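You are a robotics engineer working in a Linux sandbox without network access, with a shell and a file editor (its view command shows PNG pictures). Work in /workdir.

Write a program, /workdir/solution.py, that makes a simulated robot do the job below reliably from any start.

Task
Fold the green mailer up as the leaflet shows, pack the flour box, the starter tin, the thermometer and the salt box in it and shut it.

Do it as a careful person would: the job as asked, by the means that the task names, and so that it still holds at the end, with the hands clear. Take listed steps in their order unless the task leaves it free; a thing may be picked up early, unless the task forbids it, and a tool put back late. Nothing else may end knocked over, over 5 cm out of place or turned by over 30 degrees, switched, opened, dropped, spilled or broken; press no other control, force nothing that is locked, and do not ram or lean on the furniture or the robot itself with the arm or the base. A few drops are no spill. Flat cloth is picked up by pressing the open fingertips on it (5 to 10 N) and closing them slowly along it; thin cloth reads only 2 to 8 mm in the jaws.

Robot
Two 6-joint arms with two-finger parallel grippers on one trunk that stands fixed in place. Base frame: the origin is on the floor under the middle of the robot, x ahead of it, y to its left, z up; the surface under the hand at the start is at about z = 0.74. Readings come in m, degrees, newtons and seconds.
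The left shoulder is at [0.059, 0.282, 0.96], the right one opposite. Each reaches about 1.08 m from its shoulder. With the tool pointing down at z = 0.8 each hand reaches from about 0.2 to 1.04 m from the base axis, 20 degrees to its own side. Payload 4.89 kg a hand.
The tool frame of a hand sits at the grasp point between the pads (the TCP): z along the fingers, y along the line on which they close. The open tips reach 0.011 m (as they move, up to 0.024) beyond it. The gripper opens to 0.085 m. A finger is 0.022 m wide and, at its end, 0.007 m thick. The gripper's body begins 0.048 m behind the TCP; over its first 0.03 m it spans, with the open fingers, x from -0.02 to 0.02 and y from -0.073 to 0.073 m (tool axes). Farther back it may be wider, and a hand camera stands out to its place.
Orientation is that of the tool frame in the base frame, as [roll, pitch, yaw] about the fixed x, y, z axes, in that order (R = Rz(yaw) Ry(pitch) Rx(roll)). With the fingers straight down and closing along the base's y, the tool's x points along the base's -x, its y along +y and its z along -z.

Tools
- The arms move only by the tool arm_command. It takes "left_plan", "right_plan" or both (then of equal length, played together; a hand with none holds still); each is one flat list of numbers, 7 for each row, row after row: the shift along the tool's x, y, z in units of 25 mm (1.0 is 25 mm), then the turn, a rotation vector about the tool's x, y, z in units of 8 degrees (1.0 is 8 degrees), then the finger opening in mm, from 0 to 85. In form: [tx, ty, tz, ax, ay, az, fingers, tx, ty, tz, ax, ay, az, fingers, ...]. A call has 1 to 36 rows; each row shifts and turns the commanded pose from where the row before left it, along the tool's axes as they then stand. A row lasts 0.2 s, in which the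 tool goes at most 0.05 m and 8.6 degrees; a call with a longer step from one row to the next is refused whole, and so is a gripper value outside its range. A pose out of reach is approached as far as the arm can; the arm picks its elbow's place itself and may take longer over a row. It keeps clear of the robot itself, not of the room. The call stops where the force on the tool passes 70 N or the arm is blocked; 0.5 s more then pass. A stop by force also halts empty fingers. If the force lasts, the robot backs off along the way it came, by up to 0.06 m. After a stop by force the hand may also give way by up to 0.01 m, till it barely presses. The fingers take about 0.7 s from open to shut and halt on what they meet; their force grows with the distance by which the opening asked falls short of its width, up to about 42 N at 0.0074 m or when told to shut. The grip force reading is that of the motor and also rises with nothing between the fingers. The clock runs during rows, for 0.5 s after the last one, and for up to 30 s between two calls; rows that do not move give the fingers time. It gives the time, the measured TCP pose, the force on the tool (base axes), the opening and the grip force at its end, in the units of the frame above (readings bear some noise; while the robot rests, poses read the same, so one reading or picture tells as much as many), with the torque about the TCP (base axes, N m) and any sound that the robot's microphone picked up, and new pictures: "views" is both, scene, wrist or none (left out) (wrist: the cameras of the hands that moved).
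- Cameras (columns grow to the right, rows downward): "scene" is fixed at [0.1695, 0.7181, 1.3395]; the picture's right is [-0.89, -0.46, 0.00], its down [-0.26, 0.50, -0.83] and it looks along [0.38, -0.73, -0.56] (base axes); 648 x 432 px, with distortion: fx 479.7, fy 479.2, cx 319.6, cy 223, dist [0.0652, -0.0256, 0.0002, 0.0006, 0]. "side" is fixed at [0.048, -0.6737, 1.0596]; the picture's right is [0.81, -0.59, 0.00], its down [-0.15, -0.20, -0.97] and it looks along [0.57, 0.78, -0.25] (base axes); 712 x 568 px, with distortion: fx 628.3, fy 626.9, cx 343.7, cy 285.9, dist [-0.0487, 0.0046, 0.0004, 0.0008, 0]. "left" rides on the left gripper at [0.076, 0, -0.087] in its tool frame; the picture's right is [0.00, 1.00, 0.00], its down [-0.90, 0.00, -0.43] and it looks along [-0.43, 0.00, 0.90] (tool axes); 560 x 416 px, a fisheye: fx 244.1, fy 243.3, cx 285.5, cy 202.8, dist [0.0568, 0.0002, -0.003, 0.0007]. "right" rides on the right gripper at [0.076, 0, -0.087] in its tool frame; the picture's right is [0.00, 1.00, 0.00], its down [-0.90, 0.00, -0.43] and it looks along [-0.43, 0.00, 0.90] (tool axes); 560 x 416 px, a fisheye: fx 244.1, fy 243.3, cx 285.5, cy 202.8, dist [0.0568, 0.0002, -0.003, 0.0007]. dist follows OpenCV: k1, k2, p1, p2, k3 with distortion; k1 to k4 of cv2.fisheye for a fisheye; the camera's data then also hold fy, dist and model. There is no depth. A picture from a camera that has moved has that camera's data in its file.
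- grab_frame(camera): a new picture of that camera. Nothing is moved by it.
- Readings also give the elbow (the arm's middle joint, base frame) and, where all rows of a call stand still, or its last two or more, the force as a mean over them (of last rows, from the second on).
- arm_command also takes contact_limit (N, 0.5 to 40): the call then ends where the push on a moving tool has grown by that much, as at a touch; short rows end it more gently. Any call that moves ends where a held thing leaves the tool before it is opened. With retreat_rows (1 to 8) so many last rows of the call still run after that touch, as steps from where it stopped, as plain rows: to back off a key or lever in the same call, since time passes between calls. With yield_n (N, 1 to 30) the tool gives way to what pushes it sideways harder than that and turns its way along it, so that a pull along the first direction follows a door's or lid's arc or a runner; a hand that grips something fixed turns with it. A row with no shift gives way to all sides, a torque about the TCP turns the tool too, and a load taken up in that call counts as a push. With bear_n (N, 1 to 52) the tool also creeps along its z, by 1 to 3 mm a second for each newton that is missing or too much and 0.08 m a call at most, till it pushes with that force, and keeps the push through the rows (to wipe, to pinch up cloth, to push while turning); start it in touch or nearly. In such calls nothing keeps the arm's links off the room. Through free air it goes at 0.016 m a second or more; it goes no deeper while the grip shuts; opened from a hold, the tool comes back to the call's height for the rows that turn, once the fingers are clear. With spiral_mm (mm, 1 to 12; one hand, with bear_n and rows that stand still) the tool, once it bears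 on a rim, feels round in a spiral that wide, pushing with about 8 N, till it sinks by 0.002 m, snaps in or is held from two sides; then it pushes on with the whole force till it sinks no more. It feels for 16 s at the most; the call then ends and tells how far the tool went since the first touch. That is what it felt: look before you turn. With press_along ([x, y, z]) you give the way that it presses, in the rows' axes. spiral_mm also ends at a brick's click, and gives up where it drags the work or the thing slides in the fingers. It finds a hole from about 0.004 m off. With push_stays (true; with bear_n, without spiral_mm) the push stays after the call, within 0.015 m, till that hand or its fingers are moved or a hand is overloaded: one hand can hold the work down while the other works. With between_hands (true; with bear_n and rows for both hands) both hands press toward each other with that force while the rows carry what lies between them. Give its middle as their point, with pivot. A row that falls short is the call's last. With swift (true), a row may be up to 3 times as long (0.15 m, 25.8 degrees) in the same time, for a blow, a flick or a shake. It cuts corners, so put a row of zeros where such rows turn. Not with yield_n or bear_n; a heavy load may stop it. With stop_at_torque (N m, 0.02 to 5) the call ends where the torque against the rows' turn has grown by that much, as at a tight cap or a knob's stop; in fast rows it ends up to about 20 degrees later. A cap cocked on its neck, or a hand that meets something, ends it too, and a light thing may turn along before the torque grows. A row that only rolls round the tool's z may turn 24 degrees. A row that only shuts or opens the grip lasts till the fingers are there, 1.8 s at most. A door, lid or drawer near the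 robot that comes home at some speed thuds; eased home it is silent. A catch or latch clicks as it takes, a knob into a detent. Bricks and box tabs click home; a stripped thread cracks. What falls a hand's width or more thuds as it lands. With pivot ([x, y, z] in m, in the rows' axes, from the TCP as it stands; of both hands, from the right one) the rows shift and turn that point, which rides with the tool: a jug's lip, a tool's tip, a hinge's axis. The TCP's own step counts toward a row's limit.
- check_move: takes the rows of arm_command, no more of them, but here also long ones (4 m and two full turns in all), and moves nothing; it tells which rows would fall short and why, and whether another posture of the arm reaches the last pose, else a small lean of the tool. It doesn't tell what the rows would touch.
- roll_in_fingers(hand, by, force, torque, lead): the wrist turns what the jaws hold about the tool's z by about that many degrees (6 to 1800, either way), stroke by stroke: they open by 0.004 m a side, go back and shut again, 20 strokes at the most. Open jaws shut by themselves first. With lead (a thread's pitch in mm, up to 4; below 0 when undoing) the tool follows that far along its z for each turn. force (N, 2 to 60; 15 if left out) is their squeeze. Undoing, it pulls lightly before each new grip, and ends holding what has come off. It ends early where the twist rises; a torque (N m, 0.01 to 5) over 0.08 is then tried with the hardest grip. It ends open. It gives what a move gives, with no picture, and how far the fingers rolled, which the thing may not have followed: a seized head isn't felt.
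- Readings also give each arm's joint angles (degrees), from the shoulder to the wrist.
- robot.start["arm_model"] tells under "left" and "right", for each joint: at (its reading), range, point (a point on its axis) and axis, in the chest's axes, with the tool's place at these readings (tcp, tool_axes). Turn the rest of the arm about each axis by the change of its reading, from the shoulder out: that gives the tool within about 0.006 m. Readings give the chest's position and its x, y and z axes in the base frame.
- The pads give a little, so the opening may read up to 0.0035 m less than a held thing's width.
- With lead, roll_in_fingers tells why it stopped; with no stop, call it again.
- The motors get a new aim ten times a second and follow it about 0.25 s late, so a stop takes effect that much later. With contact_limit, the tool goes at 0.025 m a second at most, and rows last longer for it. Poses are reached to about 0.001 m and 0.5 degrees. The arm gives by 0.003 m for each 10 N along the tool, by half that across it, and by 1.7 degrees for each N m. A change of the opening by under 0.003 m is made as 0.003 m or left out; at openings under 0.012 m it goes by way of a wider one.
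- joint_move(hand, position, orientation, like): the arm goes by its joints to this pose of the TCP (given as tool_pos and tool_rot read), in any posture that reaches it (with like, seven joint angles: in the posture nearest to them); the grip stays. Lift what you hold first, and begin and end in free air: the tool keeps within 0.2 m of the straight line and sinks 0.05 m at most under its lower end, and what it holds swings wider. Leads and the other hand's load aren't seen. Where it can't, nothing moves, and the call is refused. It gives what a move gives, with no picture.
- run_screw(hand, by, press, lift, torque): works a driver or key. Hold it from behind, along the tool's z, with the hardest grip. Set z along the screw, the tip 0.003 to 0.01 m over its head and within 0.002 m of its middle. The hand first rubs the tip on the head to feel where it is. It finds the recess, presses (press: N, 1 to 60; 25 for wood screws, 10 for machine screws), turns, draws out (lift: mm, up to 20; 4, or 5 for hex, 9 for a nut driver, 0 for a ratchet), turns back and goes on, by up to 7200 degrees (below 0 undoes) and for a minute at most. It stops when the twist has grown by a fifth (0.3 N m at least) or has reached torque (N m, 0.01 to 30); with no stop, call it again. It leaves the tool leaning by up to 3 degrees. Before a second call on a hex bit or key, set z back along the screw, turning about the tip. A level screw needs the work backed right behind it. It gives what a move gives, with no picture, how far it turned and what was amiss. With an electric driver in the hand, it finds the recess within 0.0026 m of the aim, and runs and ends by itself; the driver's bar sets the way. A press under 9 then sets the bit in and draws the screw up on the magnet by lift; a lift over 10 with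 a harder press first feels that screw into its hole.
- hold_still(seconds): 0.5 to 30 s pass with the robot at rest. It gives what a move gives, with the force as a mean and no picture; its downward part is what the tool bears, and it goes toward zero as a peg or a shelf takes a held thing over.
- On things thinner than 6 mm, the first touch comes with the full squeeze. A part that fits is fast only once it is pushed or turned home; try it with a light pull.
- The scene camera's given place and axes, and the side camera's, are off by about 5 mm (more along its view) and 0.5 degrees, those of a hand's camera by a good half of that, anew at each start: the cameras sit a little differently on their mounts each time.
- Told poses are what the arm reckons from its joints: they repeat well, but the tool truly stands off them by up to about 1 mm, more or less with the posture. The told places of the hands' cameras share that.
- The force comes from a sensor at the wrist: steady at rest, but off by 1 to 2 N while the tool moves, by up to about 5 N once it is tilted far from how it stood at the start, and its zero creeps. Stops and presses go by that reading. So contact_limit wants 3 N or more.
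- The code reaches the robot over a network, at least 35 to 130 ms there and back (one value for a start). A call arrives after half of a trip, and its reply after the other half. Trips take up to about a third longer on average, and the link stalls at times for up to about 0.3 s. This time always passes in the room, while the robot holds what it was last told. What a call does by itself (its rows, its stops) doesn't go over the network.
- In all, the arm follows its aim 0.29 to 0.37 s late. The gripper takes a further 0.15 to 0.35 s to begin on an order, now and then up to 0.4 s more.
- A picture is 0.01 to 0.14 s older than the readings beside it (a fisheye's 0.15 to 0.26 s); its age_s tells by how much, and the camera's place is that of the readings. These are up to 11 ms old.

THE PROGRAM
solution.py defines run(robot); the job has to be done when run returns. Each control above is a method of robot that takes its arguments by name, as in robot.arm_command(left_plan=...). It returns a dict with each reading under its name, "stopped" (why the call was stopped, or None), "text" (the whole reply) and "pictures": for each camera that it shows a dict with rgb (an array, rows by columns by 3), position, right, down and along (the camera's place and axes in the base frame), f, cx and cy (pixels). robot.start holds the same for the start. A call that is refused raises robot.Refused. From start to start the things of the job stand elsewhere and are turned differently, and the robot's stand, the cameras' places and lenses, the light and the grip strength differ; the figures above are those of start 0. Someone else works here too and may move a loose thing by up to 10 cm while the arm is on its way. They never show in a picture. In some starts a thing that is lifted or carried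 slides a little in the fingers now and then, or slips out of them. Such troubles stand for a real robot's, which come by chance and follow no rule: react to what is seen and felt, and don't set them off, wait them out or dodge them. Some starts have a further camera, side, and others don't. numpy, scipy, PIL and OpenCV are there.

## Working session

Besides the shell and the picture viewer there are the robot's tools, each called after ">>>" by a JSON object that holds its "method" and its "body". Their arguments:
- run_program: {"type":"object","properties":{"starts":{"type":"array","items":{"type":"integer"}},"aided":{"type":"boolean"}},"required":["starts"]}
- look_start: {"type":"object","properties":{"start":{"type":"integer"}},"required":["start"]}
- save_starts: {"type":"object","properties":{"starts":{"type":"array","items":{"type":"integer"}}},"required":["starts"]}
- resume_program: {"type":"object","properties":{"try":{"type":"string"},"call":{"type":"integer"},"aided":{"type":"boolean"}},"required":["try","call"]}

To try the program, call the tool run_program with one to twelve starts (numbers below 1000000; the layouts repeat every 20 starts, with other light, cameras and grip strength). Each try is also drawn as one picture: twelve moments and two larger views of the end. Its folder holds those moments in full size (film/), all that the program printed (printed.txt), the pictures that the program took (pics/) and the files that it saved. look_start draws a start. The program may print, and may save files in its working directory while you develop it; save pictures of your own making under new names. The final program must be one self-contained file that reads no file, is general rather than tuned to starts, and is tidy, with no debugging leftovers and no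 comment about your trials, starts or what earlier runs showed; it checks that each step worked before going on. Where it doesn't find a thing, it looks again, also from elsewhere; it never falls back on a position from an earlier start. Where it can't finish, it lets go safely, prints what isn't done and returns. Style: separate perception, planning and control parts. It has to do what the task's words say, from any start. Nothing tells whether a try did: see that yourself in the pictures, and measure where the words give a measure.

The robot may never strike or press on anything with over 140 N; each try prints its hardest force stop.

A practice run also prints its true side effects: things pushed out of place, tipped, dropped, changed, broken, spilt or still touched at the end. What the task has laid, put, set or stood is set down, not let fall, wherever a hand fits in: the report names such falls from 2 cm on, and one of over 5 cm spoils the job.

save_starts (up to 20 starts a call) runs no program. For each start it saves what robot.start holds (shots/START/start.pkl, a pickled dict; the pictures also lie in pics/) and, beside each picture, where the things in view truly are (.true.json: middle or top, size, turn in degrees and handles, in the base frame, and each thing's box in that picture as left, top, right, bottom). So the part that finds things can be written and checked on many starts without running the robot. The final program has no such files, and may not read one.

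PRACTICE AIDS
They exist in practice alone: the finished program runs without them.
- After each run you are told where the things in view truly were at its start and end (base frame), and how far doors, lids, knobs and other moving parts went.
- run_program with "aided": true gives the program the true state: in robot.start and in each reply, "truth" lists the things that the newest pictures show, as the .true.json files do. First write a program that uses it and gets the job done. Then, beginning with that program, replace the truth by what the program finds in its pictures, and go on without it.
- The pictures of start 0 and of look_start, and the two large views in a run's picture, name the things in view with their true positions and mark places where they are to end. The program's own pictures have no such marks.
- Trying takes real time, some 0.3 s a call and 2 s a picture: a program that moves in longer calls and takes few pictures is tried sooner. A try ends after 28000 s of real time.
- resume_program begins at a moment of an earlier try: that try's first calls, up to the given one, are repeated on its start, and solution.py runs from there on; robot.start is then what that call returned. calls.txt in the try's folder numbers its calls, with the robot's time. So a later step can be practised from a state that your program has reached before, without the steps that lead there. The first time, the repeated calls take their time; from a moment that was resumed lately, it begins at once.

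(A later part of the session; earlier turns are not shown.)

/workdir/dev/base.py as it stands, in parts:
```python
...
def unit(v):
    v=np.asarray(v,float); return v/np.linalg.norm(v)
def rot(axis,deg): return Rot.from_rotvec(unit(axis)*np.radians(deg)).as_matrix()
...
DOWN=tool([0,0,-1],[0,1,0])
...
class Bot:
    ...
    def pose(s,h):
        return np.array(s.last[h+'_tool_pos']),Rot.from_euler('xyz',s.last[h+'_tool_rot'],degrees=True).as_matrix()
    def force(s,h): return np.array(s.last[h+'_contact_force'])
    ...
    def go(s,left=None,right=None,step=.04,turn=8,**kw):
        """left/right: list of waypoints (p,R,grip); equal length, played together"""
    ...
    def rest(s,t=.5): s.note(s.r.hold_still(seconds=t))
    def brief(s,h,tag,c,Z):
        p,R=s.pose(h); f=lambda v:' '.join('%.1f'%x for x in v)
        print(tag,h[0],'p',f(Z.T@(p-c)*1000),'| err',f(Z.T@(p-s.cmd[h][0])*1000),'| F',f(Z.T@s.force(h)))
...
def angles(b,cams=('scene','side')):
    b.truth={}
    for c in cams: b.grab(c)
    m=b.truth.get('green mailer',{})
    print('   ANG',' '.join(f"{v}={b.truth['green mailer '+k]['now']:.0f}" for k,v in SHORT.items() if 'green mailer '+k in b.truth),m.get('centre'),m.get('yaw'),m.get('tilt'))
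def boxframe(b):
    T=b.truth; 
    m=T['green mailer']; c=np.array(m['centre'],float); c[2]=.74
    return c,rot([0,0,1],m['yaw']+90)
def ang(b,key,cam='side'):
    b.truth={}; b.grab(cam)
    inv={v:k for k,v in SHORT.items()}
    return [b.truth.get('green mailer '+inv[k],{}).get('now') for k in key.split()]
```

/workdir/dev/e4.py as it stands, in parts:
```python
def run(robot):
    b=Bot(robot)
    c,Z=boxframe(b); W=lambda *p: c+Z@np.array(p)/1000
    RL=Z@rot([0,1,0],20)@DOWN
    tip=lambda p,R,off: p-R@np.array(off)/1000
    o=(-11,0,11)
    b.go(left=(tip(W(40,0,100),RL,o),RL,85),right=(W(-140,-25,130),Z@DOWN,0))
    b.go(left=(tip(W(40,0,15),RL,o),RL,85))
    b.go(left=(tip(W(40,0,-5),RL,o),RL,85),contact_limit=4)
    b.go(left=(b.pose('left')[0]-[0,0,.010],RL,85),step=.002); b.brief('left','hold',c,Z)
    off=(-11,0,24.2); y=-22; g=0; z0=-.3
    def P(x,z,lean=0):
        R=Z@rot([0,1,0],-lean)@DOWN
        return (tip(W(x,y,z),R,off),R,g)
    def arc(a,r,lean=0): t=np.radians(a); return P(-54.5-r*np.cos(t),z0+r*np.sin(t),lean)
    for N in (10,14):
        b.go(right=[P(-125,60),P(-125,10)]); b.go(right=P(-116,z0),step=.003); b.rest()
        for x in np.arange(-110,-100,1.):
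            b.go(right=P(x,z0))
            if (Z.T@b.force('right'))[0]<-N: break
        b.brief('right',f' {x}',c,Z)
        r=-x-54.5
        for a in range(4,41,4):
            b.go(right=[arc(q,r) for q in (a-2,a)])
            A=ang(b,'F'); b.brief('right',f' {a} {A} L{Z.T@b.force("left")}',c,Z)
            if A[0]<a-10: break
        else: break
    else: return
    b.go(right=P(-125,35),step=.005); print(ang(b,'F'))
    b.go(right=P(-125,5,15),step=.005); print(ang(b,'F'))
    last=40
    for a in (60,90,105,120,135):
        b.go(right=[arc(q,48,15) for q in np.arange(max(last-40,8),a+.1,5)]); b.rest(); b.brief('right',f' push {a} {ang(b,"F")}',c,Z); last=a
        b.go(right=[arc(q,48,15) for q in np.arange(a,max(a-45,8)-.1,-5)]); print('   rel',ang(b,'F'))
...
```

>>> {"method": "run_program", "body": {"starts": [8], "aided": true}}

```text
start 8: the program ran to its end; ended at 48 s after 54 calls; force stops 0; side effects: starter kit is still touched; starter kit front is still touched; picture: runs/009_start8/film.png
truly, at the start (base frame, m): green mailer middle [0.596, 0.07, 0.741], turned -94.0 degrees; flour box middle [0.644, 0.379, 0.748], turned 33.0 degrees; green mailer inside top [0.6, 0.069, 0.743], turned -94.0 degrees; starter tin middle [0.761, 0.351, 0.749], turned -107.0 degrees; thermometer middle [0.61, -0.239, 0.748], turned -54.0 degrees; salt box middle [0.779, -0.243, 0.748], turned -149.0 degrees; green mailer left inner wall middle [0.609, 0.256, 0.741], turned to 0.0 degrees (shut 90.0, open 0.0); post cap middle [0.517, 0.504, 0.746], turned -90.0 degrees; warmer lid middle [0.787, 0.53, 0.755], turned -90.0 degrees; green mailer left wall top middle [0.607, 0.224, 0.741], turned to 0.0 degrees (shut 90.0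, open 0.0); top frame middle [0.642, 0.585, 0.744], turned -90.0 degrees; post cap middle [0.517, 0.556, 0.746], turned -90.0 degrees; green mailer left outer wall middle [0.605, 0.192, 0.741], turned to -0.0 degrees (shut 90.0, open 0.0); green mailer right inner wall middle [0.583, -0.116, 0.741], turned to 0.0 degrees (shut 90.0, open 0.0); green mailer left back ear middle [0.685, 0.177, 0.741], turned to 0.0 degrees (shut 90.0, open 0.0); green mailer right wall top middle [0.585, -0.085, 0.741], turned to 0.0 degrees (shut 90.0, open 0.0)
truly, at the end (base frame, m): green mailer middle [0.602, 0.069, 0.743], turned -93.0 degrees; flour box middle [0.644, 0.379, 0.748], turned 33.0 degrees; green mailer inside top [0.606, 0.069, 0.744], turned -93.0 degrees; starter tin middle [0.761, 0.351, 0.749], turned -107.0 degrees; thermometer middle [0.61, -0.239, 0.748], turned -54.0 degrees; salt box middle [0.779, -0.243, 0.748], turned -149.0 degrees; green mailer back wall middle [0.685, 0.064, 0.741], turned to 1.2 degrees (shut 90.0, open 0.0); green mailer front wall middle [0.52, 0.074, 0.752], turned to 16.1 degrees (shut 90.0, open 0.0); green mailer right front ear middle [0.515, -0.04, 0.752], turned to 0.0 degrees (shut 90.0, open 0.0); green mailer left back ear middle [0.69, 0.177, 0.742], turned to 0.1 degrees (shut 90.0, open 0.0); green mailer right back ear middle [0.676, -0.049, 0.742], turned to 0.1 degrees (shut 90.0, open 0.0); green mailer left outer wall middle [0.609, 0.191, 0.743], turned to 0.1 degrees (shut 90.0, open 0.0); green mailer right outer wall middle [0.594, -0.053, 0.743], turned to 0.2 degrees (shut 90.0, open 0.0); green mailer lid middle [0.766, 0.059, 0.742], turned to 0.2 degrees (shut 90.0, open 0.0); green mailer left front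 ear middle [0.528, 0.187, 0.752], turned to 0.0 degrees (shut 90.0, open 0.0); green mailer left wall top middle [0.611, 0.224, 0.743], turned to -0.0 degrees (shut 90.0, open 0.0)
truly, parts that move: green mailer left inner wall turns from 90 (shut) to 0 (open) degrees: 0 at the start, 0 to 0 on the way, 0 at the end; green mailer left wall top turns from 90 (shut) to 0 (open) degrees: 0 at the start, 0 to 0 on the way, -0 at the end; green mailer left outer wall turns from 90 (shut) to 0 (open) degrees: -0 at the start, -0 to 0.2 on the way, 0.1 at the end; green mailer right inner wall turns from 90 (shut) to 0 (open) degrees: 0 at the start, 0 to 0 on the way, 0 at the end; green mailer left back ear turns from 90 (shut) to 0 (open) degrees: 0 at the start, 0 to 0.1 on the way, 0.1 at the end; green mailer right wall top turns from 90 (shut) to 0 (open) degrees: 0 at the start, 0 to 0 on the way, -0 at the end; green mailer back wall turns from 90 (shut) to 0 (open) degrees: -0 at the start, -0 to 1.8 on the way, 1.2 at the end; green mailer front wall turns from 90 (shut) to 0 (open) degrees: 0 at the start, 0 to 16.1 on the way, 16.1 at the end
STOPPED stopped in row 1 (left hand): the force on the tool changed by as much as was asked; the commanded pose now li
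hold l p 33.6 -0.3 16.2 | err 0.1 0.0 9.3 | F -7.2 1.4 26.1
 -103.0 r p -118.9 -22.4 24.3 | err -4.9 -0.4 0.4 | F -10.5 -0.6 3.2
 4 [1.6] L[ 1.2041 -0.016  23.2   ] r p -118.6 -22.5 25.8 | err -4.7 -0.5 -1.5 | F -8.7 -1.8 -0.2
 8 [4.7] L[ 0.9976  0.0698 23.1   ] r p -118.3 -22.5 28.9 | err -4.8 -0.5 -1.7 | F -8.3 -1.6 -1.1
 12 [7.7] L[ 2.0879  0.2462 23.2   ] r p -117.6 -22.8 32.0 | err -4.7 -0.8 -2.0 | F -9.3 -1.8 -1.2
 16 [10.0] L[ 2.4151 -0.1319 22.6   ] r p -116.8 -22.5 35.2 | err -4.7 -0.5 -2.1 | F -11.1 -0.9 -1.3
 20 [11.0] L[ 3.1064  0.0167 22.9   ] r p -116.4 -22.4 38.0 | err -5.3 -0.4 -2.5 | F -11.4 -0.8 -1.3
 24 [12.5] L[ 4.4032  0.1074 23.    ] r p -115.7 -22.5 41.9 | err -5.9 -0.5 -1.7 | F -12.4 -1.3 -0.9
 -101.0 r p -117.6 -21.6 24.4 | err -5.6 0.4 0.5 | F -11.4 -0.5 2.6
 4 [1.8] L[ 4.9508 -0.556  21.7   ] r p -117.1 -22.4 26.2 | err -5.2 -0.4 -0.9 | F -12.1 0.5 -0.3
 8 [4.2] L[ 5.5424 -0.4144 21.5   ] r p -116.7 -22.0 28.5 | err -5.2 0.0 -1.9 | F -12.8 -1.3 -0.5
 12 [7.3] L[ 5.7489 -0.5002 21.3   ] r p -116.3 -21.9 31.7 | err -5.3 0.1 -1.9 | F -12.5 -1.4 -1.0
 16 [9.7] L[ 5.9205 -0.0872 21.4   ] r p -115.8 -22.1 34.6 | err -5.6 -0.1 -2.1 | F -12.4 -1.6 -1.4
 20 [11.8] L[ 6.3335 -0.2588 21.2   ] r p -115.2 -22.4 38.2 | err -6.0 -0.4 -1.6 | F -13.0 -0.4 -1.0
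 24 [14.2] L[ 7.9296 -0.1472 21.1   ] r p -113.7 -22.4 41.2 | err -5.7 -0.4 -1.6 | F -15.6 -1.4 -0.3
 28 [16.1] L[ 8.2358 -0.226  20.9   ] r p -112.8 -22.3 43.8 | err -6.3 -0.3 -1.9 | F -15.7 -2.1 0.0
```

```bash
cd /workdir; sed -i 's/W(40,0,/W(8,0,/g; s/for N in (10,14)/for N in (10,)/; s/range(4,41,4)/range(8,49,8)/; s/for q in (a-2,a)/for q in (a-6,a-4,a-2,a)/; s/a-10: break/a-20: break/' dev/e4.py; cat dev/base.py dev/e4.py > solution.py
```

```text
(no output)
```

>>> {"method": "run_program", "body": {"starts": [8], "aided": true}}

```text
start 8: the program ran to its end; ended at 23 s after 19 calls; force stops 0; side effects: starter kit is still touched; picture: runs/010_start8/film.png
truly, at the start (base frame, m): green mailer middle [0.596, 0.07, 0.741], turned -94.0 degrees; flour box middle [0.644, 0.379, 0.748], turned 33.0 degrees; green mailer inside top [0.6, 0.069, 0.743], turned -94.0 degrees; starter tin middle [0.761, 0.351, 0.749], turned -107.0 degrees; thermometer middle [0.61, -0.239, 0.748], turned -54.0 degrees; salt box middle [0.779, -0.243, 0.748], turned -149.0 degrees; green mailer left inner wall middle [0.609, 0.256, 0.741], turned to 0.0 degrees (shut 90.0, open 0.0); post cap middle [0.517, 0.504, 0.746], turned -90.0 degrees; warmer lid middle [0.787, 0.53, 0.755], turned -90.0 degrees; green mailer left wall top middle [0.607, 0.224, 0.741], turned to 0.0 degrees (shut 90.0, open 0.0); top frame middle [0.642, 0.585, 0.744], turned -90.0 degrees; post cap middle [0.517, 0.556, 0.746], turned -90.0 degrees; green mailer left outer wall middle [0.605, 0.192, 0.741], turned to -0.0 degrees (shut 90.0, open 0.0); green mailer right inner wall middle [0.583, -0.116, 0.741], turned to 0.0 degrees (shut 90.0, open 0.0);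 green mailer left back ear middle [0.685, 0.177, 0.741], turned to 0.0 degrees (shut 90.0, open 0.0); green mailer right wall top middle [0.585, -0.085, 0.741], turned to 0.0 degrees (shut 90.0, open 0.0)
truly, at the end (base frame, m): green mailer middle [0.599, 0.069, 0.741], turned -94.0 degrees; flour box middle [0.644, 0.379, 0.748], turned 33.0 degrees; green mailer inside top [0.603, 0.069, 0.743], turned -94.0 degrees; starter tin middle [0.761, 0.351, 0.749], turned -107.0 degrees; thermometer middle [0.61, -0.239, 0.748], turned -54.0 degrees; salt box middle [0.779, -0.243, 0.748], turned -149.0 degrees; green mailer front wall middle [0.516, 0.074, 0.742], turned to 0.1 degrees (shut 90.0, open 0.0); green mailer back wall middle [0.682, 0.064, 0.741], turned to 0.0 degrees (shut 90.0, open 0.0); green mailer right front ear middle [0.51, -0.039, 0.742], turned to 0.0 degrees (shut 90.0, open 0.0); green mailer right outer wall middle [0.591, -0.053, 0.742], turned to 0.1 degrees (shut 90.0, open 0.0); green mailer left outer wall middle [0.607, 0.191, 0.741], turned to 0.0 degrees (shut 90.0, open 0.0); green mailer right back ear middle [0.673, -0.049, 0.742], turned to 0.0 degrees (shut 90.0, open 0.0); green mailer left back ear middle [0.688, 0.177, 0.741], turned to 0.0 degrees (shut 90.0, open 0.0); green mailer left front ear middle [0.525, 0.188, 0.742], turned to 0.0 degrees (shut 90.0, open 0.0); green mailer right wall top middle [0.589, -0.085, 0.742], turned to -0.0 degrees (shut 90.0, open 0.0); green mailer left wall top middle [0.609, 0.224, 0.742], turned to -0.0 degrees (shut 90.0, open 0.0)
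truly, parts that move: green mailer left inner wall turns from 90 (shut) to 0 (open) degrees: 0 at the start, 0 to 0 on the way, 0 at the end; green mailer left wall top turns from 90 (shut) to 0 (open) degrees: 0 at the start, 0 to 0 on the way, -0 at the end; green mailer left outer wall turns from 90 (shut) to 0 (open) degrees: -0 at the start, -0 to -0 on the way, 0 at the end; green mailer right inner wall turns from 90 (shut) to 0 (open) degrees: 0 at the start, 0 to 0 on the way, 0 at the end; green mailer left back ear turns from 90 (shut) to 0 (open) degrees: 0 at the start, 0 to 0 on the way, 0 at the end; green mailer right wall top turns from 90 (shut) to 0 (open) degrees: 0 at the start, 0 to 0 on the way, -0 at the end; green mailer back wall turns from 90 (shut) to 0 (open) degrees: -0 at the start, -0 to -0 on the way, 0 at the end; green mailer front wall turns from 90 (shut) to 0 (open) degrees: 0 at the start, 0 to 10.8 on the way, 0.1 at the end
STOPPED stopped in row 1 (left hand): the force on the tool changed by as much as was asked; the commanded pose now li
hold l p 1.0 -0.4 16.2 | err -0.1 -0.2 9.2 | F -7.4 1.8 26.8
 -105.0 r p -119.6 -22.0 24.1 | err -3.6 0.0 0.2 | F -10.5 -1.9 4.7
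 8 [5.0] L[-0.42    0.2714 24.4   ] r p -118.7 -22.1 29.1 | err -3.2 -0.1 -1.8 | F -7.0 -0.6 -0.9
 16 [10.8] L[ 0.6983  0.0488 24.1   ] r p -117.3 -22.2 35.1 | err -3.3 -0.2 -2.7 | F -8.9 0.1 -2.1
 24 [0.1] L[ 0.9187 -0.2365 24.4   ] r p -111.3 -21.7 43.2 | err 0.4 0.3 -1.2 | F -0.0 0.1 0.4
```

```bash
cd /workdir; sed -i 's/for N in (10,)/for N in (19,)/; s/np.arange(-110,-100,1.)/np.arange(-106,-88,2.)/; s/\[0,0,.010\]/[0,0,.013]/' dev/e4.py; cat dev/base.py dev/e4.py > solution.py
```

```text
(no output)
```

>>> {"method": "run_program", "body": {"starts": [8], "aided": true}}

```text
start 8: the program ran to its end; ended at 26 s after 23 calls; force stops 0; side effects: starter kit is still touched; picture: runs/011_start8/film.png
truly, at the start (base frame, m): green mailer middle [0.596, 0.07, 0.741], turned -94.0 degrees; flour box middle [0.644, 0.379, 0.748], turned 33.0 degrees; green mailer inside top [0.6, 0.069, 0.743], turned -94.0 degrees; starter tin middle [0.761, 0.351, 0.749], turned -107.0 degrees; thermometer middle [0.61, -0.239, 0.748], turned -54.0 degrees; salt box middle [0.779, -0.243, 0.748], turned -149.0 degrees; green mailer left inner wall middle [0.609, 0.256, 0.741], turned to 0.0 degrees (shut 90.0, open 0.0); post cap middle [0.517, 0.504, 0.746], turned -90.0 degrees; warmer lid middle [0.787, 0.53, 0.755], turned -90.0 degrees; green mailer left wall top middle [0.607, 0.224, 0.741], turned to 0.0 degrees (shut 90.0, open 0.0); top frame middle [0.642, 0.585, 0.744], turned -90.0 degrees; post cap middle [0.517, 0.556, 0.746], turned -90.0 degrees; green mailer left outer wall middle [0.605, 0.192, 0.741], turned to -0.0 degrees (shut 90.0, open 0.0); green mailer right inner wall middle [0.583, -0.116, 0.741], turned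 to 0.0 degrees (shut 90.0, open 0.0); green mailer left back ear middle [0.685, 0.177, 0.741], turned to 0.0 degrees (shut 90.0, open 0.0); green mailer right wall top middle [0.585, -0.085, 0.741], turned to 0.0 degrees (shut 90.0, open 0.0)
truly, at the end (base frame, m): green mailer middle [0.608, 0.069, 0.741], turned -92.0 degrees; flour box middle [0.644, 0.379, 0.748], turned 33.0 degrees; green mailer inside top [0.612, 0.069, 0.743], turned -92.0 degrees; starter tin middle [0.761, 0.351, 0.749], turned -107.0 degrees; thermometer middle [0.61, -0.239, 0.748], turned -54.0 degrees; salt box middle [0.779, -0.243, 0.748], turned -149.0 degrees; green mailer front wall middle [0.525, 0.073, 0.744], turned to 4.7 degrees (shut 90.0, open 0.0); green mailer back wall middle [0.691, 0.066, 0.742], turned to 0.1 degrees (shut 90.0, open 0.0); green mailer right front ear middle [0.522, -0.041, 0.744], turned to 0.3 degrees (shut 90.0, open 0.0); green mailer left outer wall middle [0.613, 0.192, 0.742], turned to 0.8 degrees (shut 90.0, open 0.0); green mailer right outer wall middle [0.603, -0.053, 0.742], turned to 0.4 degrees (shut 90.0, open 0.0); green mailer left front ear middle [0.531, 0.186, 0.744], turned to 0.4 degrees (shut 90.0, open 0.0); green mailer left back ear middle [0.694, 0.18, 0.742], turned to 0.6 degrees (shut 90.0, open 0.0); green mailer right back ear middle [0.685, -0.047, 0.742], turned to 0.4 degrees (shut 90.0, open 0.0); green mailer left wall top middle [0.614, 0.224, 0.742], turned to -0.1 degrees (shut 90.0, open 0.0); green mailer right wall top middle [0.602, -0.085, 0.742], turned to -0.0 degrees (shut 90.0, open 0.0)
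truly, parts that move: green mailer left inner wall turns from 90 (shut) to 0 (open) degrees: 0 at the start, 0 to 0 on the way, 0 at the end; green mailer left wall top turns from 90 (shut) to 0 (open) degrees: 0 at the start, -0.1 to 0 on the way, -0.1 at the end; green mailer left outer wall turns from 90 (shut) to 0 (open) degrees: -0 at the start, -0 to 0.9 on the way, 0.8 at the end; green mailer right inner wall turns from 90 (shut) to 0 (open) degrees: 0 at the start, 0 to 0 on the way, 0 at the end; green mailer left back ear turns from 90 (shut) to 0 (open) degrees: 0 at the start, 0 to 0.6 on the way, 0.6 at the end; green mailer right wall top turns from 90 (shut) to 0 (open) degrees: 0 at the start, 0 to 0 on the way, -0 at the end; green mailer back wall turns from 90 (shut) to 0 (open) degrees: -0 at the start, -0 to 0.1 on the way, 0.1 at the end; green mailer front wall turns from 90 (shut) to 0 (open) degrees: 0 at the start, 0 to 18.7 on the way, 4.7 at the end
STOPPED stopped in row 1 (left hand): the force on the tool changed by as much as was asked; the commanded pose now li
hold l p 1.4 -0.4 16.1 | err 0.1 -0.1 12.2 | F -9.4 2.5 32.4
 -96.0 r p -114.1 -22.3 24.1 | err -7.1 -0.3 0.2 | F -20.1 -2.2 7.6
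 8 [2.3] L[ 7.1036  0.196  24.5   ] r p -112.6 -22.8 26.7 | err -6.0 -0.8 -3.0 | F -16.0 -1.7 -0.4
 16 [8.1] L[ 7.2034  0.203  24.4   ] r p -111.4 -22.7 32.5 | err -6.0 -0.7 -2.8 | F -16.0 -1.5 -0.6
 24 [12.9] L[ 8.9781  0.6278 23.9   ] r p -109.6 -22.6 37.5 | err -6.2 -0.6 -3.3 | F -17.8 -3.6 0.0
 32 [18.7] L[ 8.9571  0.9271 23.1   ] r p -107.4 -23.0 43.0 | err -6.7 -1.0 -2.9 | F -18.1 -3.7 1.0
 40 [4.7] L[10.4814  0.6327 23.    ] r p -98.7 -21.8 48.1 | err -1.4 0.2 -2.5 | F -5.4 1.6 -0.6
```

```bash
cd /workdir; cat > dev/e6.py <<'E'
def run(robot):
    b=Bot(robot)
    c,Z=boxframe(b); W=lambda *p: c+Z@np.array(p)/1000
    RL=Z@rot([0,1,0],20)@DOWN
    tip=lambda p,R,off: p-R@np.array(off)/1000
    o=(-11,0,11); g=50
    b.go(left=(tip(W(8,0,100),RL,o),RL,85),right=(W(-140,0,130),Z@DOWN,g))
    b.go(left=(tip(W(8,0,15),RL,o),RL,85),right=(W(-135,0,35),Z@DOWN,g))
    b.go(right=(W(-135,0,0),Z@DOWN,g),contact_limit=4); L=(b.pose('right')[0][2]-.74)*1000; print('L',L)
    b.go(right=(W(-135,0,25),Z@DOWN,g))
    b.go(left=(tip(W(8,0,-5),RL,o),RL,85),contact_limit=4)
    b.go(left=(b.pose('left')[0]-[0,0,.009],RL,85),step=.002); b.brief('left','hold',c,Z)
    S=g+7
    def K(A,B,lean=0,up=0):
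        # A at +y, B at -y; (x,z) of the contact point `up` above the tip edge
        y=unit([A[0]-B[0],S,A[1]-B[1]])
        R0=rot([0,1,0],-lean)@DOWN
        R=Z@Rot.align_vectors([y],[[0,1,0]])[0].as_matrix()@R0
        return (tip(W((A[0]+B[0])/2,0,(A[1]+B[1])/2),R,(-11,0,L-up)),R,g)
    e=-111.5; cp=4
    b.go(right=K((e-4,-.3),(e-9,1)),step=.003); b.rest()
    b.go(right=K((e+cp,-.3),(e+cp-5,1)),step=.002); b.brief('right','K1',c,Z)
    b.go(right=K((e+cp+.5,9),(e+cp-5,1.5)),step=.001); b.brief('right',f'K2 {ang(b,"F")}',c,Z)
    b.go(right=[K((e+cp-2,9),(e+cp+.5,1.5)),K((e+cp-4.5,9),(e+cp+.5,1.5))],step=.001); b.brief('right',f'K3 {ang(b,"F")}',c,Z)
    def arc(a):
        t=np.radians(a); r=57-np.interp(a,[8,30,60],[cp,cp,1]); B=np.array([-54.5-r*np.cos(t),r*np.sin(t)])
        k=np.interp(a,[8,20,35],[1,1,0])
        return K(B+k*np.array([-5,7.5]),B,np.interp(a,[8,30,50,90],[0,30,30,15]),np.interp(a,[30,60],[6.5,10]))
    last=8
    for a in (14,20,30,45,60,90,105,120,135):
        b.go(right=[arc(q) for q in np.linspace(last,a,6)[1:]]); A=ang(b,'F'); b.brief('right',f' {a} {A}',c,Z); last=a
        if A[0]<a-25: return
        if a>=60:
            b.go(right=[arc(q) for q in np.arange(a,a-46,-5)]); print('   rel',ang(b,'F'))
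            b.go(right=[arc(q) for q in np.arange(a-45,a+1,5)])
    b.go(right=[arc(q) for q in np.arange(a,a-71,-5)])
    b.rest(10); print(ang(b,'F'))
    b.rest(30); angles(b)
E
cat dev/base.py dev/e6.py > solution.py
```

```text
(no output)
```

>>> {"method": "run_program", "body": {"starts": [8], "aided": true}}

```text
start 8: the program ran to its end; ended at 23 s after 19 calls; force stops 0; side effects: starter kit is still touched; picture: runs/012_start8/film.png
truly, at the start (base frame, m): green mailer middle [0.596, 0.07, 0.741], turned -94.0 degrees; flour box middle [0.644, 0.379, 0.748], turned 33.0 degrees; green mailer inside top [0.6, 0.069, 0.743], turned -94.0 degrees; starter tin middle [0.761, 0.351, 0.749], turned -107.0 degrees; thermometer middle [0.61, -0.239, 0.748], turned -54.0 degrees; salt box middle [0.779, -0.243, 0.748], turned -149.0 degrees; green mailer left inner wall middle [0.609, 0.256, 0.741], turned to 0.0 degrees (shut 90.0, open 0.0); post cap middle [0.517, 0.504, 0.746], turned -90.0 degrees; warmer lid middle [0.787, 0.53, 0.755], turned -90.0 degrees; green mailer left wall top middle [0.607, 0.224, 0.741], turned to 0.0 degrees (shut 90.0, open 0.0); top frame middle [0.642, 0.585, 0.744], turned -90.0 degrees; post cap middle [0.517, 0.556, 0.746], turned -90.0 degrees; green mailer left outer wall middle [0.605, 0.192, 0.741], turned to -0.0 degrees (shut 90.0, open 0.0); green mailer right inner wall middle [0.583, -0.116, 0.741], turned to 0.0 degrees (shut 90.0, open 0.0); green mailer left back ear middle [0.685, 0.177, 0.741], turned to 0.0 degrees (shut 90.0, open 0.0); green mailer right wall top middle [0.585, -0.085, 0.741], turned to 0.0 degrees (shut 90.0, open 0.0)
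truly, at the end (base frame, m): green mailer middle [0.6, 0.069, 0.741], turned -94.0 degrees; flour box middle [0.644, 0.379, 0.748], turned 33.0 degrees; green mailer inside top [0.604, 0.069, 0.743], turned -94.0 degrees; starter tin middle [0.761, 0.351, 0.749], turned -107.0 degrees; thermometer middle [0.61, -0.239, 0.748], turned -54.0 degrees; salt box middle [0.779, -0.243, 0.748], turned -149.0 degrees; green mailer front wall middle [0.518, 0.074, 0.741], turned to 0.0 degrees (shut 90.0, open 0.0); green mailer back wall middle [0.683, 0.064, 0.741], turned to 0.0 degrees (shut 90.0, open 0.0); green mailer left outer wall middle [0.608, 0.191, 0.742], turned to 0.2 degrees (shut 90.0, open 0.0); green mailer right outer wall middle [0.593, -0.053, 0.742], turned to 0.0 degrees (shut 90.0, open 0.0); green mailer right front ear middle [0.512, -0.039, 0.742], turned to 0.0 degrees (shut 90.0, open 0.0); green mailer left front ear middle [0.526, 0.188, 0.741], turned to 0.0 degrees (shut 90.0, open 0.0); green mailer left back ear middle [0.689, 0.177, 0.742], turned to 0.0 degrees (shut 90.0, open 0.0); green mailer right back ear middle [0.675, -0.049, 0.742], turned to 0.1 degrees (shut 90.0, open 0.0); green mailer left wall top middle [0.61, 0.224, 0.742], turned to -0.0 degrees (shut 90.0, open 0.0); green mailer right wall top middle [0.591, -0.085, 0.742], turned to -0.0 degrees (shut 90.0, open 0.0)
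truly, parts that move: green mailer left inner wall turns from 90 (shut) to 0 (open) degrees: 0 at the start, 0 to 0 on the way, 0 at the end; green mailer left wall top turns from 90 (shut) to 0 (open) degrees: 0 at the start, 0 to 0 on the way, -0 at the end; green mailer left outer wall turns from 90 (shut) to 0 (open) degrees: -0 at the start, -0 to 0.2 on the way, 0.2 at the end; green mailer right inner wall turns from 90 (shut) to 0 (open) degrees: 0 at the start, 0 to 0 on the way, 0 at the end; green mailer left back ear turns from 90 (shut) to 0 (open) degrees: 0 at the start, 0 to 0 on the way, 0 at the end; green mailer right wall top turns from 90 (shut) to 0 (open) degrees: 0 at the start, 0 to 0 on the way, -0 at the end; green mailer back wall turns from 90 (shut) to 0 (open) degrees: -0 at the start, -0 to -0 on the way, 0 at the end; green mailer front wall turns from 90 (shut) to 0 (open) degrees: 0 at the start, 0 to 9.1 on the way, 0 at the end
STOPPED stopped in row 1 (right hand): the force on the tool changed by as much as was asked; the commanded pose now l
L 21.299999999999986
STOPPED stopped in row 1 (left hand): the force on the tool changed by as much as was asked; the commanded pose now li
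hold l p 1.4 -0.1 16.3 | err 0.2 0.0 8.4 | F -5.7 0.9 21.9
K1 r p -123.1 1.2 21.7 | err -2.1 -0.2 0.1 | F -4.7 -0.1 3.2
K2 [0.6] r p -121.4 -1.4 26.9 | err -0.6 0.3 0.5 | F -0.1 -0.3 0.3
K3 [0.0] r p -122.5 -3.5 25.9 | err -2.1 0.3 -0.4 | F -4.6 -0.5 0.4
 14 [4.3] r p -123.8 -3.3 28.4 | err -2.5 -0.5 -1.1 | F -6.2 -2.0 -0.2
 20 [9.1] r p -124.7 -3.1 31.3 | err -3.3 -0.4 -1.5 | F -10.1 -2.2 -0.4
 30 [0.0] r p -118.4 -1.4 35.3 | err -0.2 -0.5 0.3 | F -0.1 -0.7 1.7
```

```bash
cd /workdir; python3 - <<'E'
s=open('dev/e6.py').read()
s=s.replace("""    b.go(right=K((e+cp,-.3),(e+cp-5,1)),step=.002); b.brief('right','K1',c,Z)
""","""    for i in range(6):
        b.go(right=K((e+cp,-.3),(e+cp-5,1)),step=.002); b.brief('right','K1',c,Z)
        F=Z.T@b.force('right'); N=-F[0]-.4*max(F[2],0)
        if N>8.5: break
        e+=max((9.5-N)/2.3,.7)
    print('e',e)
""").replace("r=57-np.interp","r=-54.5-e-np.interp")
open('dev/e6.py','w').write(s)
E
cat dev/base.py dev/e6.py > solution.py
```

```text
(no output)
```

>>> {"method": "run_program", "body": {"starts": [8], "aided": true}}

```text
start 8: the program ran to its end; ended at 109 s after 55 calls; force stops 0; side effects: starter kit is still touched; picture: runs/013_start8/film.png
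truly, at the start (base frame, m): green mailer middle [0.596, 0.07, 0.741], turned -94.0 degrees; flour box middle [0.644, 0.379, 0.748], turned 33.0 degrees; green mailer inside top [0.6, 0.069, 0.743], turned -94.0 degrees; starter tin middle [0.761, 0.351, 0.749], turned -107.0 degrees; thermometer middle [0.61, -0.239, 0.748], turned -54.0 degrees; salt box middle [0.779, -0.243, 0.748], turned -149.0 degrees; green mailer left inner wall middle [0.609, 0.256, 0.741], turned to 0.0 degrees (shut 90.0, open 0.0); post cap middle [0.517, 0.504, 0.746], turned -90.0 degrees; warmer lid middle [0.787, 0.53, 0.755], turned -90.0 degrees; green mailer left wall top middle [0.607, 0.224, 0.741], turned to 0.0 degrees (shut 90.0, open 0.0); top frame middle [0.642, 0.585, 0.744], turned -90.0 degrees; post cap middle [0.517, 0.556, 0.746], turned -90.0 degrees; green mailer left outer wall middle [0.605, 0.192, 0.741], turned to -0.0 degrees (shut 90.0, open 0.0); green mailer right inner wall middle [0.583, -0.116, 0.741], turned to 0.0 degrees (shut 90.0, open 0.0); green mailer left back ear middle [0.685, 0.177, 0.741], turned to 0.0 degrees (shut 90.0, open 0.0); green mailer right wall top middle [0.585, -0.085, 0.741], turned to 0.0 degrees (shut 90.0, open 0.0)
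truly, at the end (base frame, m): green mailer middle [0.6, 0.069, 0.741], turned -94.0 degrees; flour box middle [0.644, 0.379, 0.748], turned 33.0 degrees; green mailer inside top [0.604, 0.069, 0.743], turned -94.0 degrees; starter tin middle [0.761, 0.351, 0.749], turned -107.0 degrees; thermometer middle [0.61, -0.239, 0.748], turned -54.0 degrees; salt box middle [0.779, -0.243, 0.748], turned -149.0 degrees; green mailer front wall middle [0.534, 0.074, 0.767], turned to 63.7 degrees (shut 90.0, open 0.0); green mailer back wall middle [0.683, 0.063, 0.742], turned to 0.0 degrees (shut 90.0, open 0.0); green mailer left outer wall middle [0.609, 0.191, 0.742], turned to 0.2 degrees (shut 90.0, open 0.0); green mailer right outer wall middle [0.592, -0.053, 0.742], turned to 0.1 degrees (shut 90.0, open 0.0); green mailer right front ear middle [0.527, -0.04, 0.766], turned to 0.2 degrees (shut 90.0, open 0.0); green mailer left front ear middle [0.542, 0.187, 0.766], turned to 0.0 degrees (shut 90.0, open 0.0); green mailer left back ear middle [0.69, 0.177, 0.742], turned to 0.0 degrees (shut 90.0, open 0.0); green mailer right back ear middle [0.674, -0.05, 0.742], turned to 0.0 degrees (shut 90.0, open 0.0); green mailer left wall top middle [0.611, 0.224, 0.742], turned to -0.0 degrees (shut 90.0, open 0.0); green mailer right wall top middle [0.59, -0.085, 0.742], turned to -0.0 degrees (shut 90.0, open 0.0)
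truly, parts that move: green mailer left inner wall turns from 90 (shut) to 0 (open) degrees: 0 at the start, 0 to 0 on the way, 0 at the end; green mailer left wall top turns from 90 (shut) to 0 (open) degrees: 0 at the start, 0 to 0 on the way, -0 at the end; green mailer left outer wall turns from 90 (shut) to 0 (open) degrees: -0 at the start, -0 to 0.4 on the way, 0.2 at the end; green mailer right inner wall turns from 90 (shut) to 0 (open) degrees: 0 at the start, 0 to 0 on the way, 0 at the end; green mailer left back ear turns from 90 (shut) to 0 (open) degrees: 0 at the start, 0 to 0 on the way, 0 at the end; green mailer right wall top turns from 90 (shut) to 0 (open) degrees: 0 at the start, 0 to 0 on the way, -0 at the end; green mailer back wall turns from 90 (shut) to 0 (open) degrees: -0 at the start, -0 to -0 on the way, 0 at the end; green mailer front wall turns from 90 (shut) to 0 (open) degrees: 0 at the start, 0 to 111.7 on the way, 63.7 at the end
STOPPED stopped in row 1 (right hand): the force on the tool changed by as much as was asked; the commanded pose now l
L 21.199999999999996
STOPPED stopped in row 1 (left hand): the force on the tool changed by as much as was asked; the commanded pose now li
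hold l p 1.5 -0.1 16.2 | err 0.2 0.0 8.3 | F -6.7 1.5 24.5
K1 r p -123.2 1.5 22.1 | err -2.3 0.1 0.6 | F -4.0 1.5 0.8
K1 r p -121.4 1.3 21.9 | err -3.0 -0.1 0.4 | F -8.5 0.9 2.1
K1 r p -121.4 1.3 21.9 | err -3.8 -0.1 0.4 | F -8.4 0.8 2.3
K1 r p -120.5 1.6 21.9 | err -3.8 0.2 0.4 | F -10.0 0.5 2.9
e -107.28159776606512
K2 [6.9] r p -119.7 -1.5 25.0 | err -3.1 0.3 -1.3 | F -6.7 0.9 -0.8
K3 [6.6] r p -119.5 -4.0 24.7 | err -3.4 -0.3 -1.5 | F -8.3 -0.3 0.5
 14 [10.5] r p -120.4 -3.4 27.1 | err -3.2 -0.6 -1.3 | F -8.6 -1.5 -1.3
 20 [14.7] r p -120.8 -3.3 29.2 | err -3.3 -0.6 -2.1 | F -10.6 -3.0 -0.2
 30 [25.1] r p -117.5 -1.2 32.2 | err -3.1 -0.4 -0.7 | F -7.6 -1.8 0.7
 45 [38.2] r p -108.9 -0.2 40.3 | err -2.8 -0.2 -1.0 | F -6.4 -0.4 1.1
 60 [52.7] r p -97.2 -0.3 49.0 | err -2.0 -0.3 -1.0 | F -4.6 0.6 1.4
   rel [24.3]
 90 [84.3] r p -69.3 0.1 59.6 | err -1.2 0.1 -0.2 | F -4.7 1.0 1.5
   rel [41.7]
 105 [103.4] r p -55.8 0.1 58.9 | err -1.2 0.1 0.9 | F -3.9 -1.1 3.0
   rel [54.7]
 120 [110.6] r p -50.7 0.6 59.2 | err -8.5 0.6 6.4 | F -9.9 -1.5 8.3
   rel [64.7]
 135 [110.5] r p -50.9 0.7 59.0 | err -19.5 0.7 14.4 | F -8.6 -1.1 9.1
   rel [70.0]
[63.8]
   ANG F=64 B=0 lfe=0 lbe=0 rfe=0 rbe=0 lo=0 lt=-0 ro=0 rt=-0 [0.6, 0.069, 0.741] -94.0 0
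```

```bash
cd /workdir
cat > dev/core.py <<'E'
import numpy as np, cv2, json, pickle
from scipy.spatial.transform import Rotation as Rot
np.set_printoptions(precision=1, suppress=True, linewidth=170)
H=('left','right'); HAND={1:'left',-1:'right'}
def V(*a): return np.array(a,float)
def unit(v):
    v=np.asarray(v,float); return v/np.linalg.norm(v)
def rv(*d): return Rot.from_rotvec(d,degrees=True).as_matrix()
def sin(a): return np.sin(np.radians(a))
def cos(a): return np.cos(np.radians(a))
DOWN=np.diag([-1.,1,-1])
def att(spin=0,lx=0,ly=0): return rv(-ly,lx,0)@rv(0,0,spin)@DOWN
def reach(g): return np.sqrt(57.5**2-(g/2-6)**2)-33
def at(p,R,g,x=0,y=0,s=0): return (np.asarray(p,float)-R@V(x,y,reach(g)-s),R,g)
def up(P,dz): return (P[0]+V(0,0,dz),P[1],P[2])
SHORT={'front wall':'F','back wall':'B','lid':'L','tuck flap':'T','left front ear':'lfe','left back ear':'lbe','right front ear':'rfe','right back ear':'rbe','left outer wall':'lo','left wall top':'lt','left inner wall':'li','right outer wall':'ro','right wall top':'rt','right inner wall':'ri','left lid wing':'lw','right lid wing':'rw'}
class Fail(Exception): pass
class Bot:
    def __init__(s,robot):
        s.r=robot; s.last=robot.start; s.n=0
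        s.o=V(0,0,740); s.Z=np.eye(3)
        s.grip={h:float(np.clip(robot.start[h+'_opening']*1000,0,85)) for h in H}
        s.cmd={h:s.world(h) for h in H}; s.truth={}
    def call(s,name,**k):
        s.n+=1; rep=getattr(s.r,name)(**k)
        for t in rep.get('truth',[]) or []: s.truth[t['name']]=t
        if 'left_tool_pos' in rep: s.last=rep
        return rep
    def world(s,h): return np.array(s.last[h+'_tool_pos'])*1000,Rot.from_euler('xyz',s.last[h+'_tool_rot'],degrees=True).as_matrix()
    def loc(s,P): return s.Z.T@(P[0]-s.o),s.Z.T@P[1]
    def pose(s,h): return (*s.loc(s.world(h)),s.grip[h])
    def aim(s,h): return (*s.loc(s.cmd[h]),s.grip[h])
    def force(s,h): return s.Z.T@np.array(s.last[h+'_contact_force'])
    def rows(s,h,poses):
        p,R=s.cmd[h]; out=[]
        for q,Q,g in poses:
            out+=list(R.T@(q-p)/25)+list(Rot.from_matrix(R.T@Q).as_rotvec(degrees=True)/8)+[float(g)]
            p,R=q,Q
        s.cmd[h]=(p,R)
        return [float(x) for x in out]
    def go(s,W,step=40,turn=8,**kw):
        W={h:(w if isinstance(w,list) else [w]) for h,w in W.items()}
        cur={h:s.cmd[h] for h in W}; seq={h:[] for h in W}
        for i in range(max(len(w) for w in W.values())):
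            T={}
            for h,w in W.items():
                p,R,g=w[min(i,len(w)-1)]; p=s.o+s.Z@p; R=s.Z@R; s.grip[h]=g
                T[h]=(p,R,Rot.from_matrix(cur[h][1].T@R).as_rotvec())
            n=max(1,max(int(np.ceil(max(np.linalg.norm(T[h][0]-cur[h][0])/step,np.degrees(np.linalg.norm(T[h][2]))/turn))) for h in W))
            for h in W:
                for k in range(1,n+1):
                    seq[h].append((cur[h][0]+(T[h][0]-cur[h][0])*k/n,cur[h][1]@Rot.from_rotvec(T[h][2]*k/n).as_matrix(),s.grip[h]))
                cur[h]=T[h][:2]
        for a in range(0,len(next(iter(seq.values()))),36):
            s.call('arm_command',**{h+'_plan':s.rows(h,seq[h][a:a+36]) for h in W},**kw)
            extra=[l for l in s.last['text'].split('\n') if not l.startswith(('left_','right_','chest','time_s','left joints','right joints','stopped'))]
            if extra: print('NOTE',[e[:300] for e in extra])
            if s.last['stopped']:
                if 'contact_limit' not in kw: print('STOPPED',s.last['stopped'][:150])
                s.cmd={h:s.world(h) for h in H}; break
        for h in W:
            e=np.linalg.norm(s.world(h)[0]-s.cmd[h][0])
            if e>5+.5*np.linalg.norm(s.force(h)): print('OFF',h,s.world(h)[0]-s.cmd[h][0],s.force(h))
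        return s.last
    def rest(s,t=.5): s.call('hold_still',seconds=t)
    def grab(s,cam): return s.call('grab_frame',camera=cam)['pictures'][cam]
    def brief(s,h,tag=''):
        print(' ',tag,h[0],'p',s.pose(h)[0],'err',s.pose(h)[0]-s.aim(h)[0],'F',s.force(h))
    def see(s,tag='',cams=('side','scene'),frame=False):
        s.truth={}
        for c in cams: s.grab(c)
        T=s.truth; m=T.get('green mailer')
        A={v:T['green mailer '+k]['now'] for k,v in SHORT.items() if 'green mailer '+k in T}
        txt=''
        if m:
            piv={'front wall':(-54.3,0),'back wall':(54.3,0),'left outer wall':(0,94),'right outer wall':(0,-94)}
            P=[(V(0,0),m['centre'])]+[(V(*q),T['green mailer '+k]['pivot']) for k,q in piv.items() if 'green mailer '+k in T]
            a=np.array([complex(*p[0]) for p in P]); w=np.array([complex(*p[1][:2])*1000 for p in P])
            y0=np.exp(1j*np.radians(m['yaw']+90)); r=np.sum((w-w.mean())*np.conj(a-a.mean()))+y0*12000; r/=abs(r)
            o=(w-a*r).mean(); o=V(o.real,o.imag,740); Z=rv(0,0,np.degrees(np.angle(r)))
            txt=f"| d {(s.Z.T@(o-s.o))[:2]} {Rot.from_matrix(s.Z.T@Z).as_rotvec(degrees=True)[2]:.1f} z {m['centre'][2]} tilt {m['tilt']}"
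            if frame: s.o,s.Z=o,Z
        print(f'[{s.n}] {tag}:',' '.join(f'{k}={v:.0f}' for k,v in A.items() if abs(v)>1.5 or k in 'FBL'),txt)
        return A
E
cat > dev/steps.py <<'E'
def park(b,sides=(1,-1)):
    b.go({HAND[s]:[up(b.aim(HAND[s]),max(0,150-b.aim(HAND[s])[0][2])),(V(-20,s*230,230),att(),b.grip[HAND[s]])] for s in sides})
def hold(b,h,P,depth=8.5):
    """P: pose touching the card"""
    b.go({h:[up(P,90),up(P,10)]})
    b.go({h:up(P,-8)},contact_limit=4)
    z=b.pose(h)[0][2]
    b.go({h:(V(P[0][0],P[0][1],z-depth)+b.Z.T@V(-.15*depth,0,0),P[1],P[2])},step=2); b.brief(h,f'hold dz={z-P[0][2]:.1f}')
def unhold(b,h,dz=90):
    P=b.aim(h); b.go({h:up(P,12)},step=4); b.go({h:up(P,dz)})
def chain(links,bends,a):
    """edge (out,up) of a chain of panels and the last panel's slope"""
    k=min(a/14,1); p=V(0,1.5); t=a
    for L,bd in zip(links,(0,)+bends):
        t+=bd*k; p=p+L*V(cos(t),sin(t))
    return p+1.5*V(sin(t),-cos(t)),t
class Flap:
    def __init__(f,hinge,out,links,bends,push):
        f.hinge=V(*hinge,0); f.out=V(*out,0); f.links=links; f.bends=bends; f.push=push; f.along=np.cross([0,0,1],f.out)
    def pt(f,o,v,z): return f.hinge+f.out*o+f.along*v+V(0,0,z)
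FRONT=Flap((-54.3,0),(-1,0),(57,),(),9)
BACK=Flap((54.3,0),(1,0),(58.2,105,44),(11,3),4)
SIDE={s:Flap((0,94*s),(0,s),(57.2,7.5,56.5),(7,7),4) for s in (1,-1)}
def scoop(b,h,f,vA,vB,spin,lean,top):
    g=abs(vA-vB)-7; R0=att(spin); fx=11*np.sign(R0[:,0]@-f.out); L=sum(f.links)
    def K(A,B,th=0):
        a,c=f.pt(A[0],vA,A[1]),f.pt(B[0],vB,B[1])
        R=Rot.align_vectors([unit(a-c)],[f.along*np.sign(vA-vB)])[0].as_matrix()@att(spin,*(f.out[:2]*th))
        return at((a+c)/2,R,g,x=fx)
    P=K((L+7,0),(L+12,1.3))
    b.go({h:[up(P,70),up(P,8)]})
    dz=f.dz
    b.go({h:up(P,dz)},step=3); b.rest(); F0=b.force(h)
    e=L-f.push/2.3
    for i in range(7):
        b.go({h:K((e,dz-.3),(e+5,dz+1))},step=2)
        F=b.force(h)-F0; N=F@f.out-.4*max(F[2],0)
        if N>f.push-.7: break
        e-=max((f.push+.3-N)/2.3,.7)
    b.brief(h,f'edge e-L={e-L:.1f} N={N:.1f}')
    cp=f.push/2.3; sh=e+cp-L
    d=lambda z: e+(np.sqrt(L*L-z*z)-L)
    b.go({h:[K((d(9),dz+9),(e+5,dz+1.5)),K((d(9)+2.5,dz+9),(d(8),dz+1.5)),K((d(9)+5,dz+9),(d(8),dz+1.5))]},step=1.2)
    b.brief(h,'handover')
    A=np.arange(0,180,.25); E=[chain(f.links,f.bends,a) for a in A]; Ez=[p[0][1] for p in E]
    def arc(a):
        (o,z),t=chain(f.links,f.bends,a); zz=z if a<60 else 200
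        th=lean(zz,a); m=np.interp(zz,[25,60],[6.5,12])
        n=max(t,90-th); B=V(o+sh,z+dz)-m*V(cos(n),sin(n))-np.interp(t+th,[50,90],[cp,0])*V(cos(t),sin(t))
        return K(B+np.interp(zz,[18,32],[1,0])*V(5,7.5),B,th)
    a0=np.interp(8,Ez[:100],A[:100]); a1=np.interp(40,Ez[:300],A[:300])
    b.go({h:[arc(a) for a in np.linspace(a0,a1,14)[1:]]}); b.brief(h,'40mm')
    b.go({h:[arc(a) for a in np.linspace(a1,top,int((top-a1)/4)+2)[1:]]}); b.brief(h,'top')
    return arc
def touch_table(b,h,f,v,spin):
    P=at(f.pt(sum(f.links)+8,v,0),att(spin),50,x=11*np.sign(att(spin)[:,0]@-f.out))
    b.go({h:[up(P,70),up(P,8)]}); b.go({h:up(P,-6)},contact_limit=4)
    f.dz=b.pose(h)[0][2]-P[0][2]+.3*b.force(h)[2]; print('  dz',f.dz)
    b.go({h:up(P,8)})
def front1(b,s=1):
    A,B=HAND[s],HAND[-s]
    touch_table(b,B,FRONT,0,0)
    hold(b,A,at(V(8,0,3),att(0,20),85,x=-11))
    arc=scoop(b,B,FRONT,-28.5*s,28.5*s,0,lambda z,a:np.interp(z,[8,28],[0,30]),70)
    b.go({B:[arc(a) for a in np.arange(70,24,-8)]}); P=b.aim(B); b.go({B:[(P[0]+V(-20,0,0),P[1],P[2]),(P[0]+V(-20,0,90),att(),P[2])]})
    b.see('front1',frame=True)
    b.go({A:up(b.aim(A),20)},step=4)
    b.go({A:[at(V(-50,0,20),att(),85,x=11),at(V(-55,0,8),att(),85,x=11),at(V(-92,0,8),att(),85,x=11),at(V(-75,0,60),att(),85,x=11)],B:(V(-60,-s*230,150),att(),50)},step=20) if 0 else None
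    b.go({B:(V(-60,-s*230,150),att(),50)})
    b.go({A:[at(V(-45,0,20),att(),85,x=11),at(V(-50,0,8),att(),85,x=11),at(V(-92,0,8),att(),85,x=11),at(V(-75,0,60),att(),85,x=11)]},step=8)
    park(b); b.see('pulled',frame=True)
def back(b,s=1,top=158):
    A,B=HAND[s],HAND[-s]
    touch_table(b,B,BACK,s*25,0)
    hold(b,A,at(V(0,s*195,3),att(-90*s,0,s*25),75,x=11),9.5)
    arc=scoop(b,B,BACK,-3.5*s,53.5*s,0,lambda z,a:np.interp(z,[8,25,60],[0,15,30]) if a<60 else np.interp(a,[60,120],[30,0]),90)
    b.see('90')
    b.go({B:[arc(a) for a in np.arange(90,top+.1,4)]}); b.rest(1); b.brief(B,'over'); b.see('over')
    b.go({B:[arc(a) for a in np.arange(top,69,-6)]}); P=b.aim(B); b.go({B:[(P[0]+V(15,0,50),P[1],P[2]),(V(80,-s*200,280),att(),0),(V(-130,-s*100,200),att(),0)]})
    b.see('back')
def front2(b,s=1,top=158):
    B=HAND[-s]
    def arc(a):
        (o,z),t=chain((57,),(),a); th=np.interp(a,[40,90,150],[30,15,5]); n=max(t,90-th); q=V(o,z)-12*V(cos(n),sin(n))
        return at(FRONT.pt(q[0],-s*55,q[1]),att(0,-th),0,x=-11)
    P=arc(28); P=(P[0]+V(-15,0,0),P[1],P[2])
    b.go({B:[up(P,60),P]},step=20)
    b.go({B:[arc(a) for a in np.arange(30,top+.1,4)]}); b.rest(1); b.brief(B,'over'); b.see('over')
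    b.go({B:[arc(a) for a in np.arange(top,69,-6)]}); b.go({B:up(b.aim(B),80)})
    b.see('front2'); unhold(b,HAND[s]); park(b); b.see('end',frame=True)
E
cat > dev/m.py <<'E'
def run(robot):
    b=Bot(robot); b.see('start',frame=True)
    front1(b); back(b); front2(b)
E
cat dev/core.py dev/steps.py dev/m.py > solution.py
```

```text
(no output)
```

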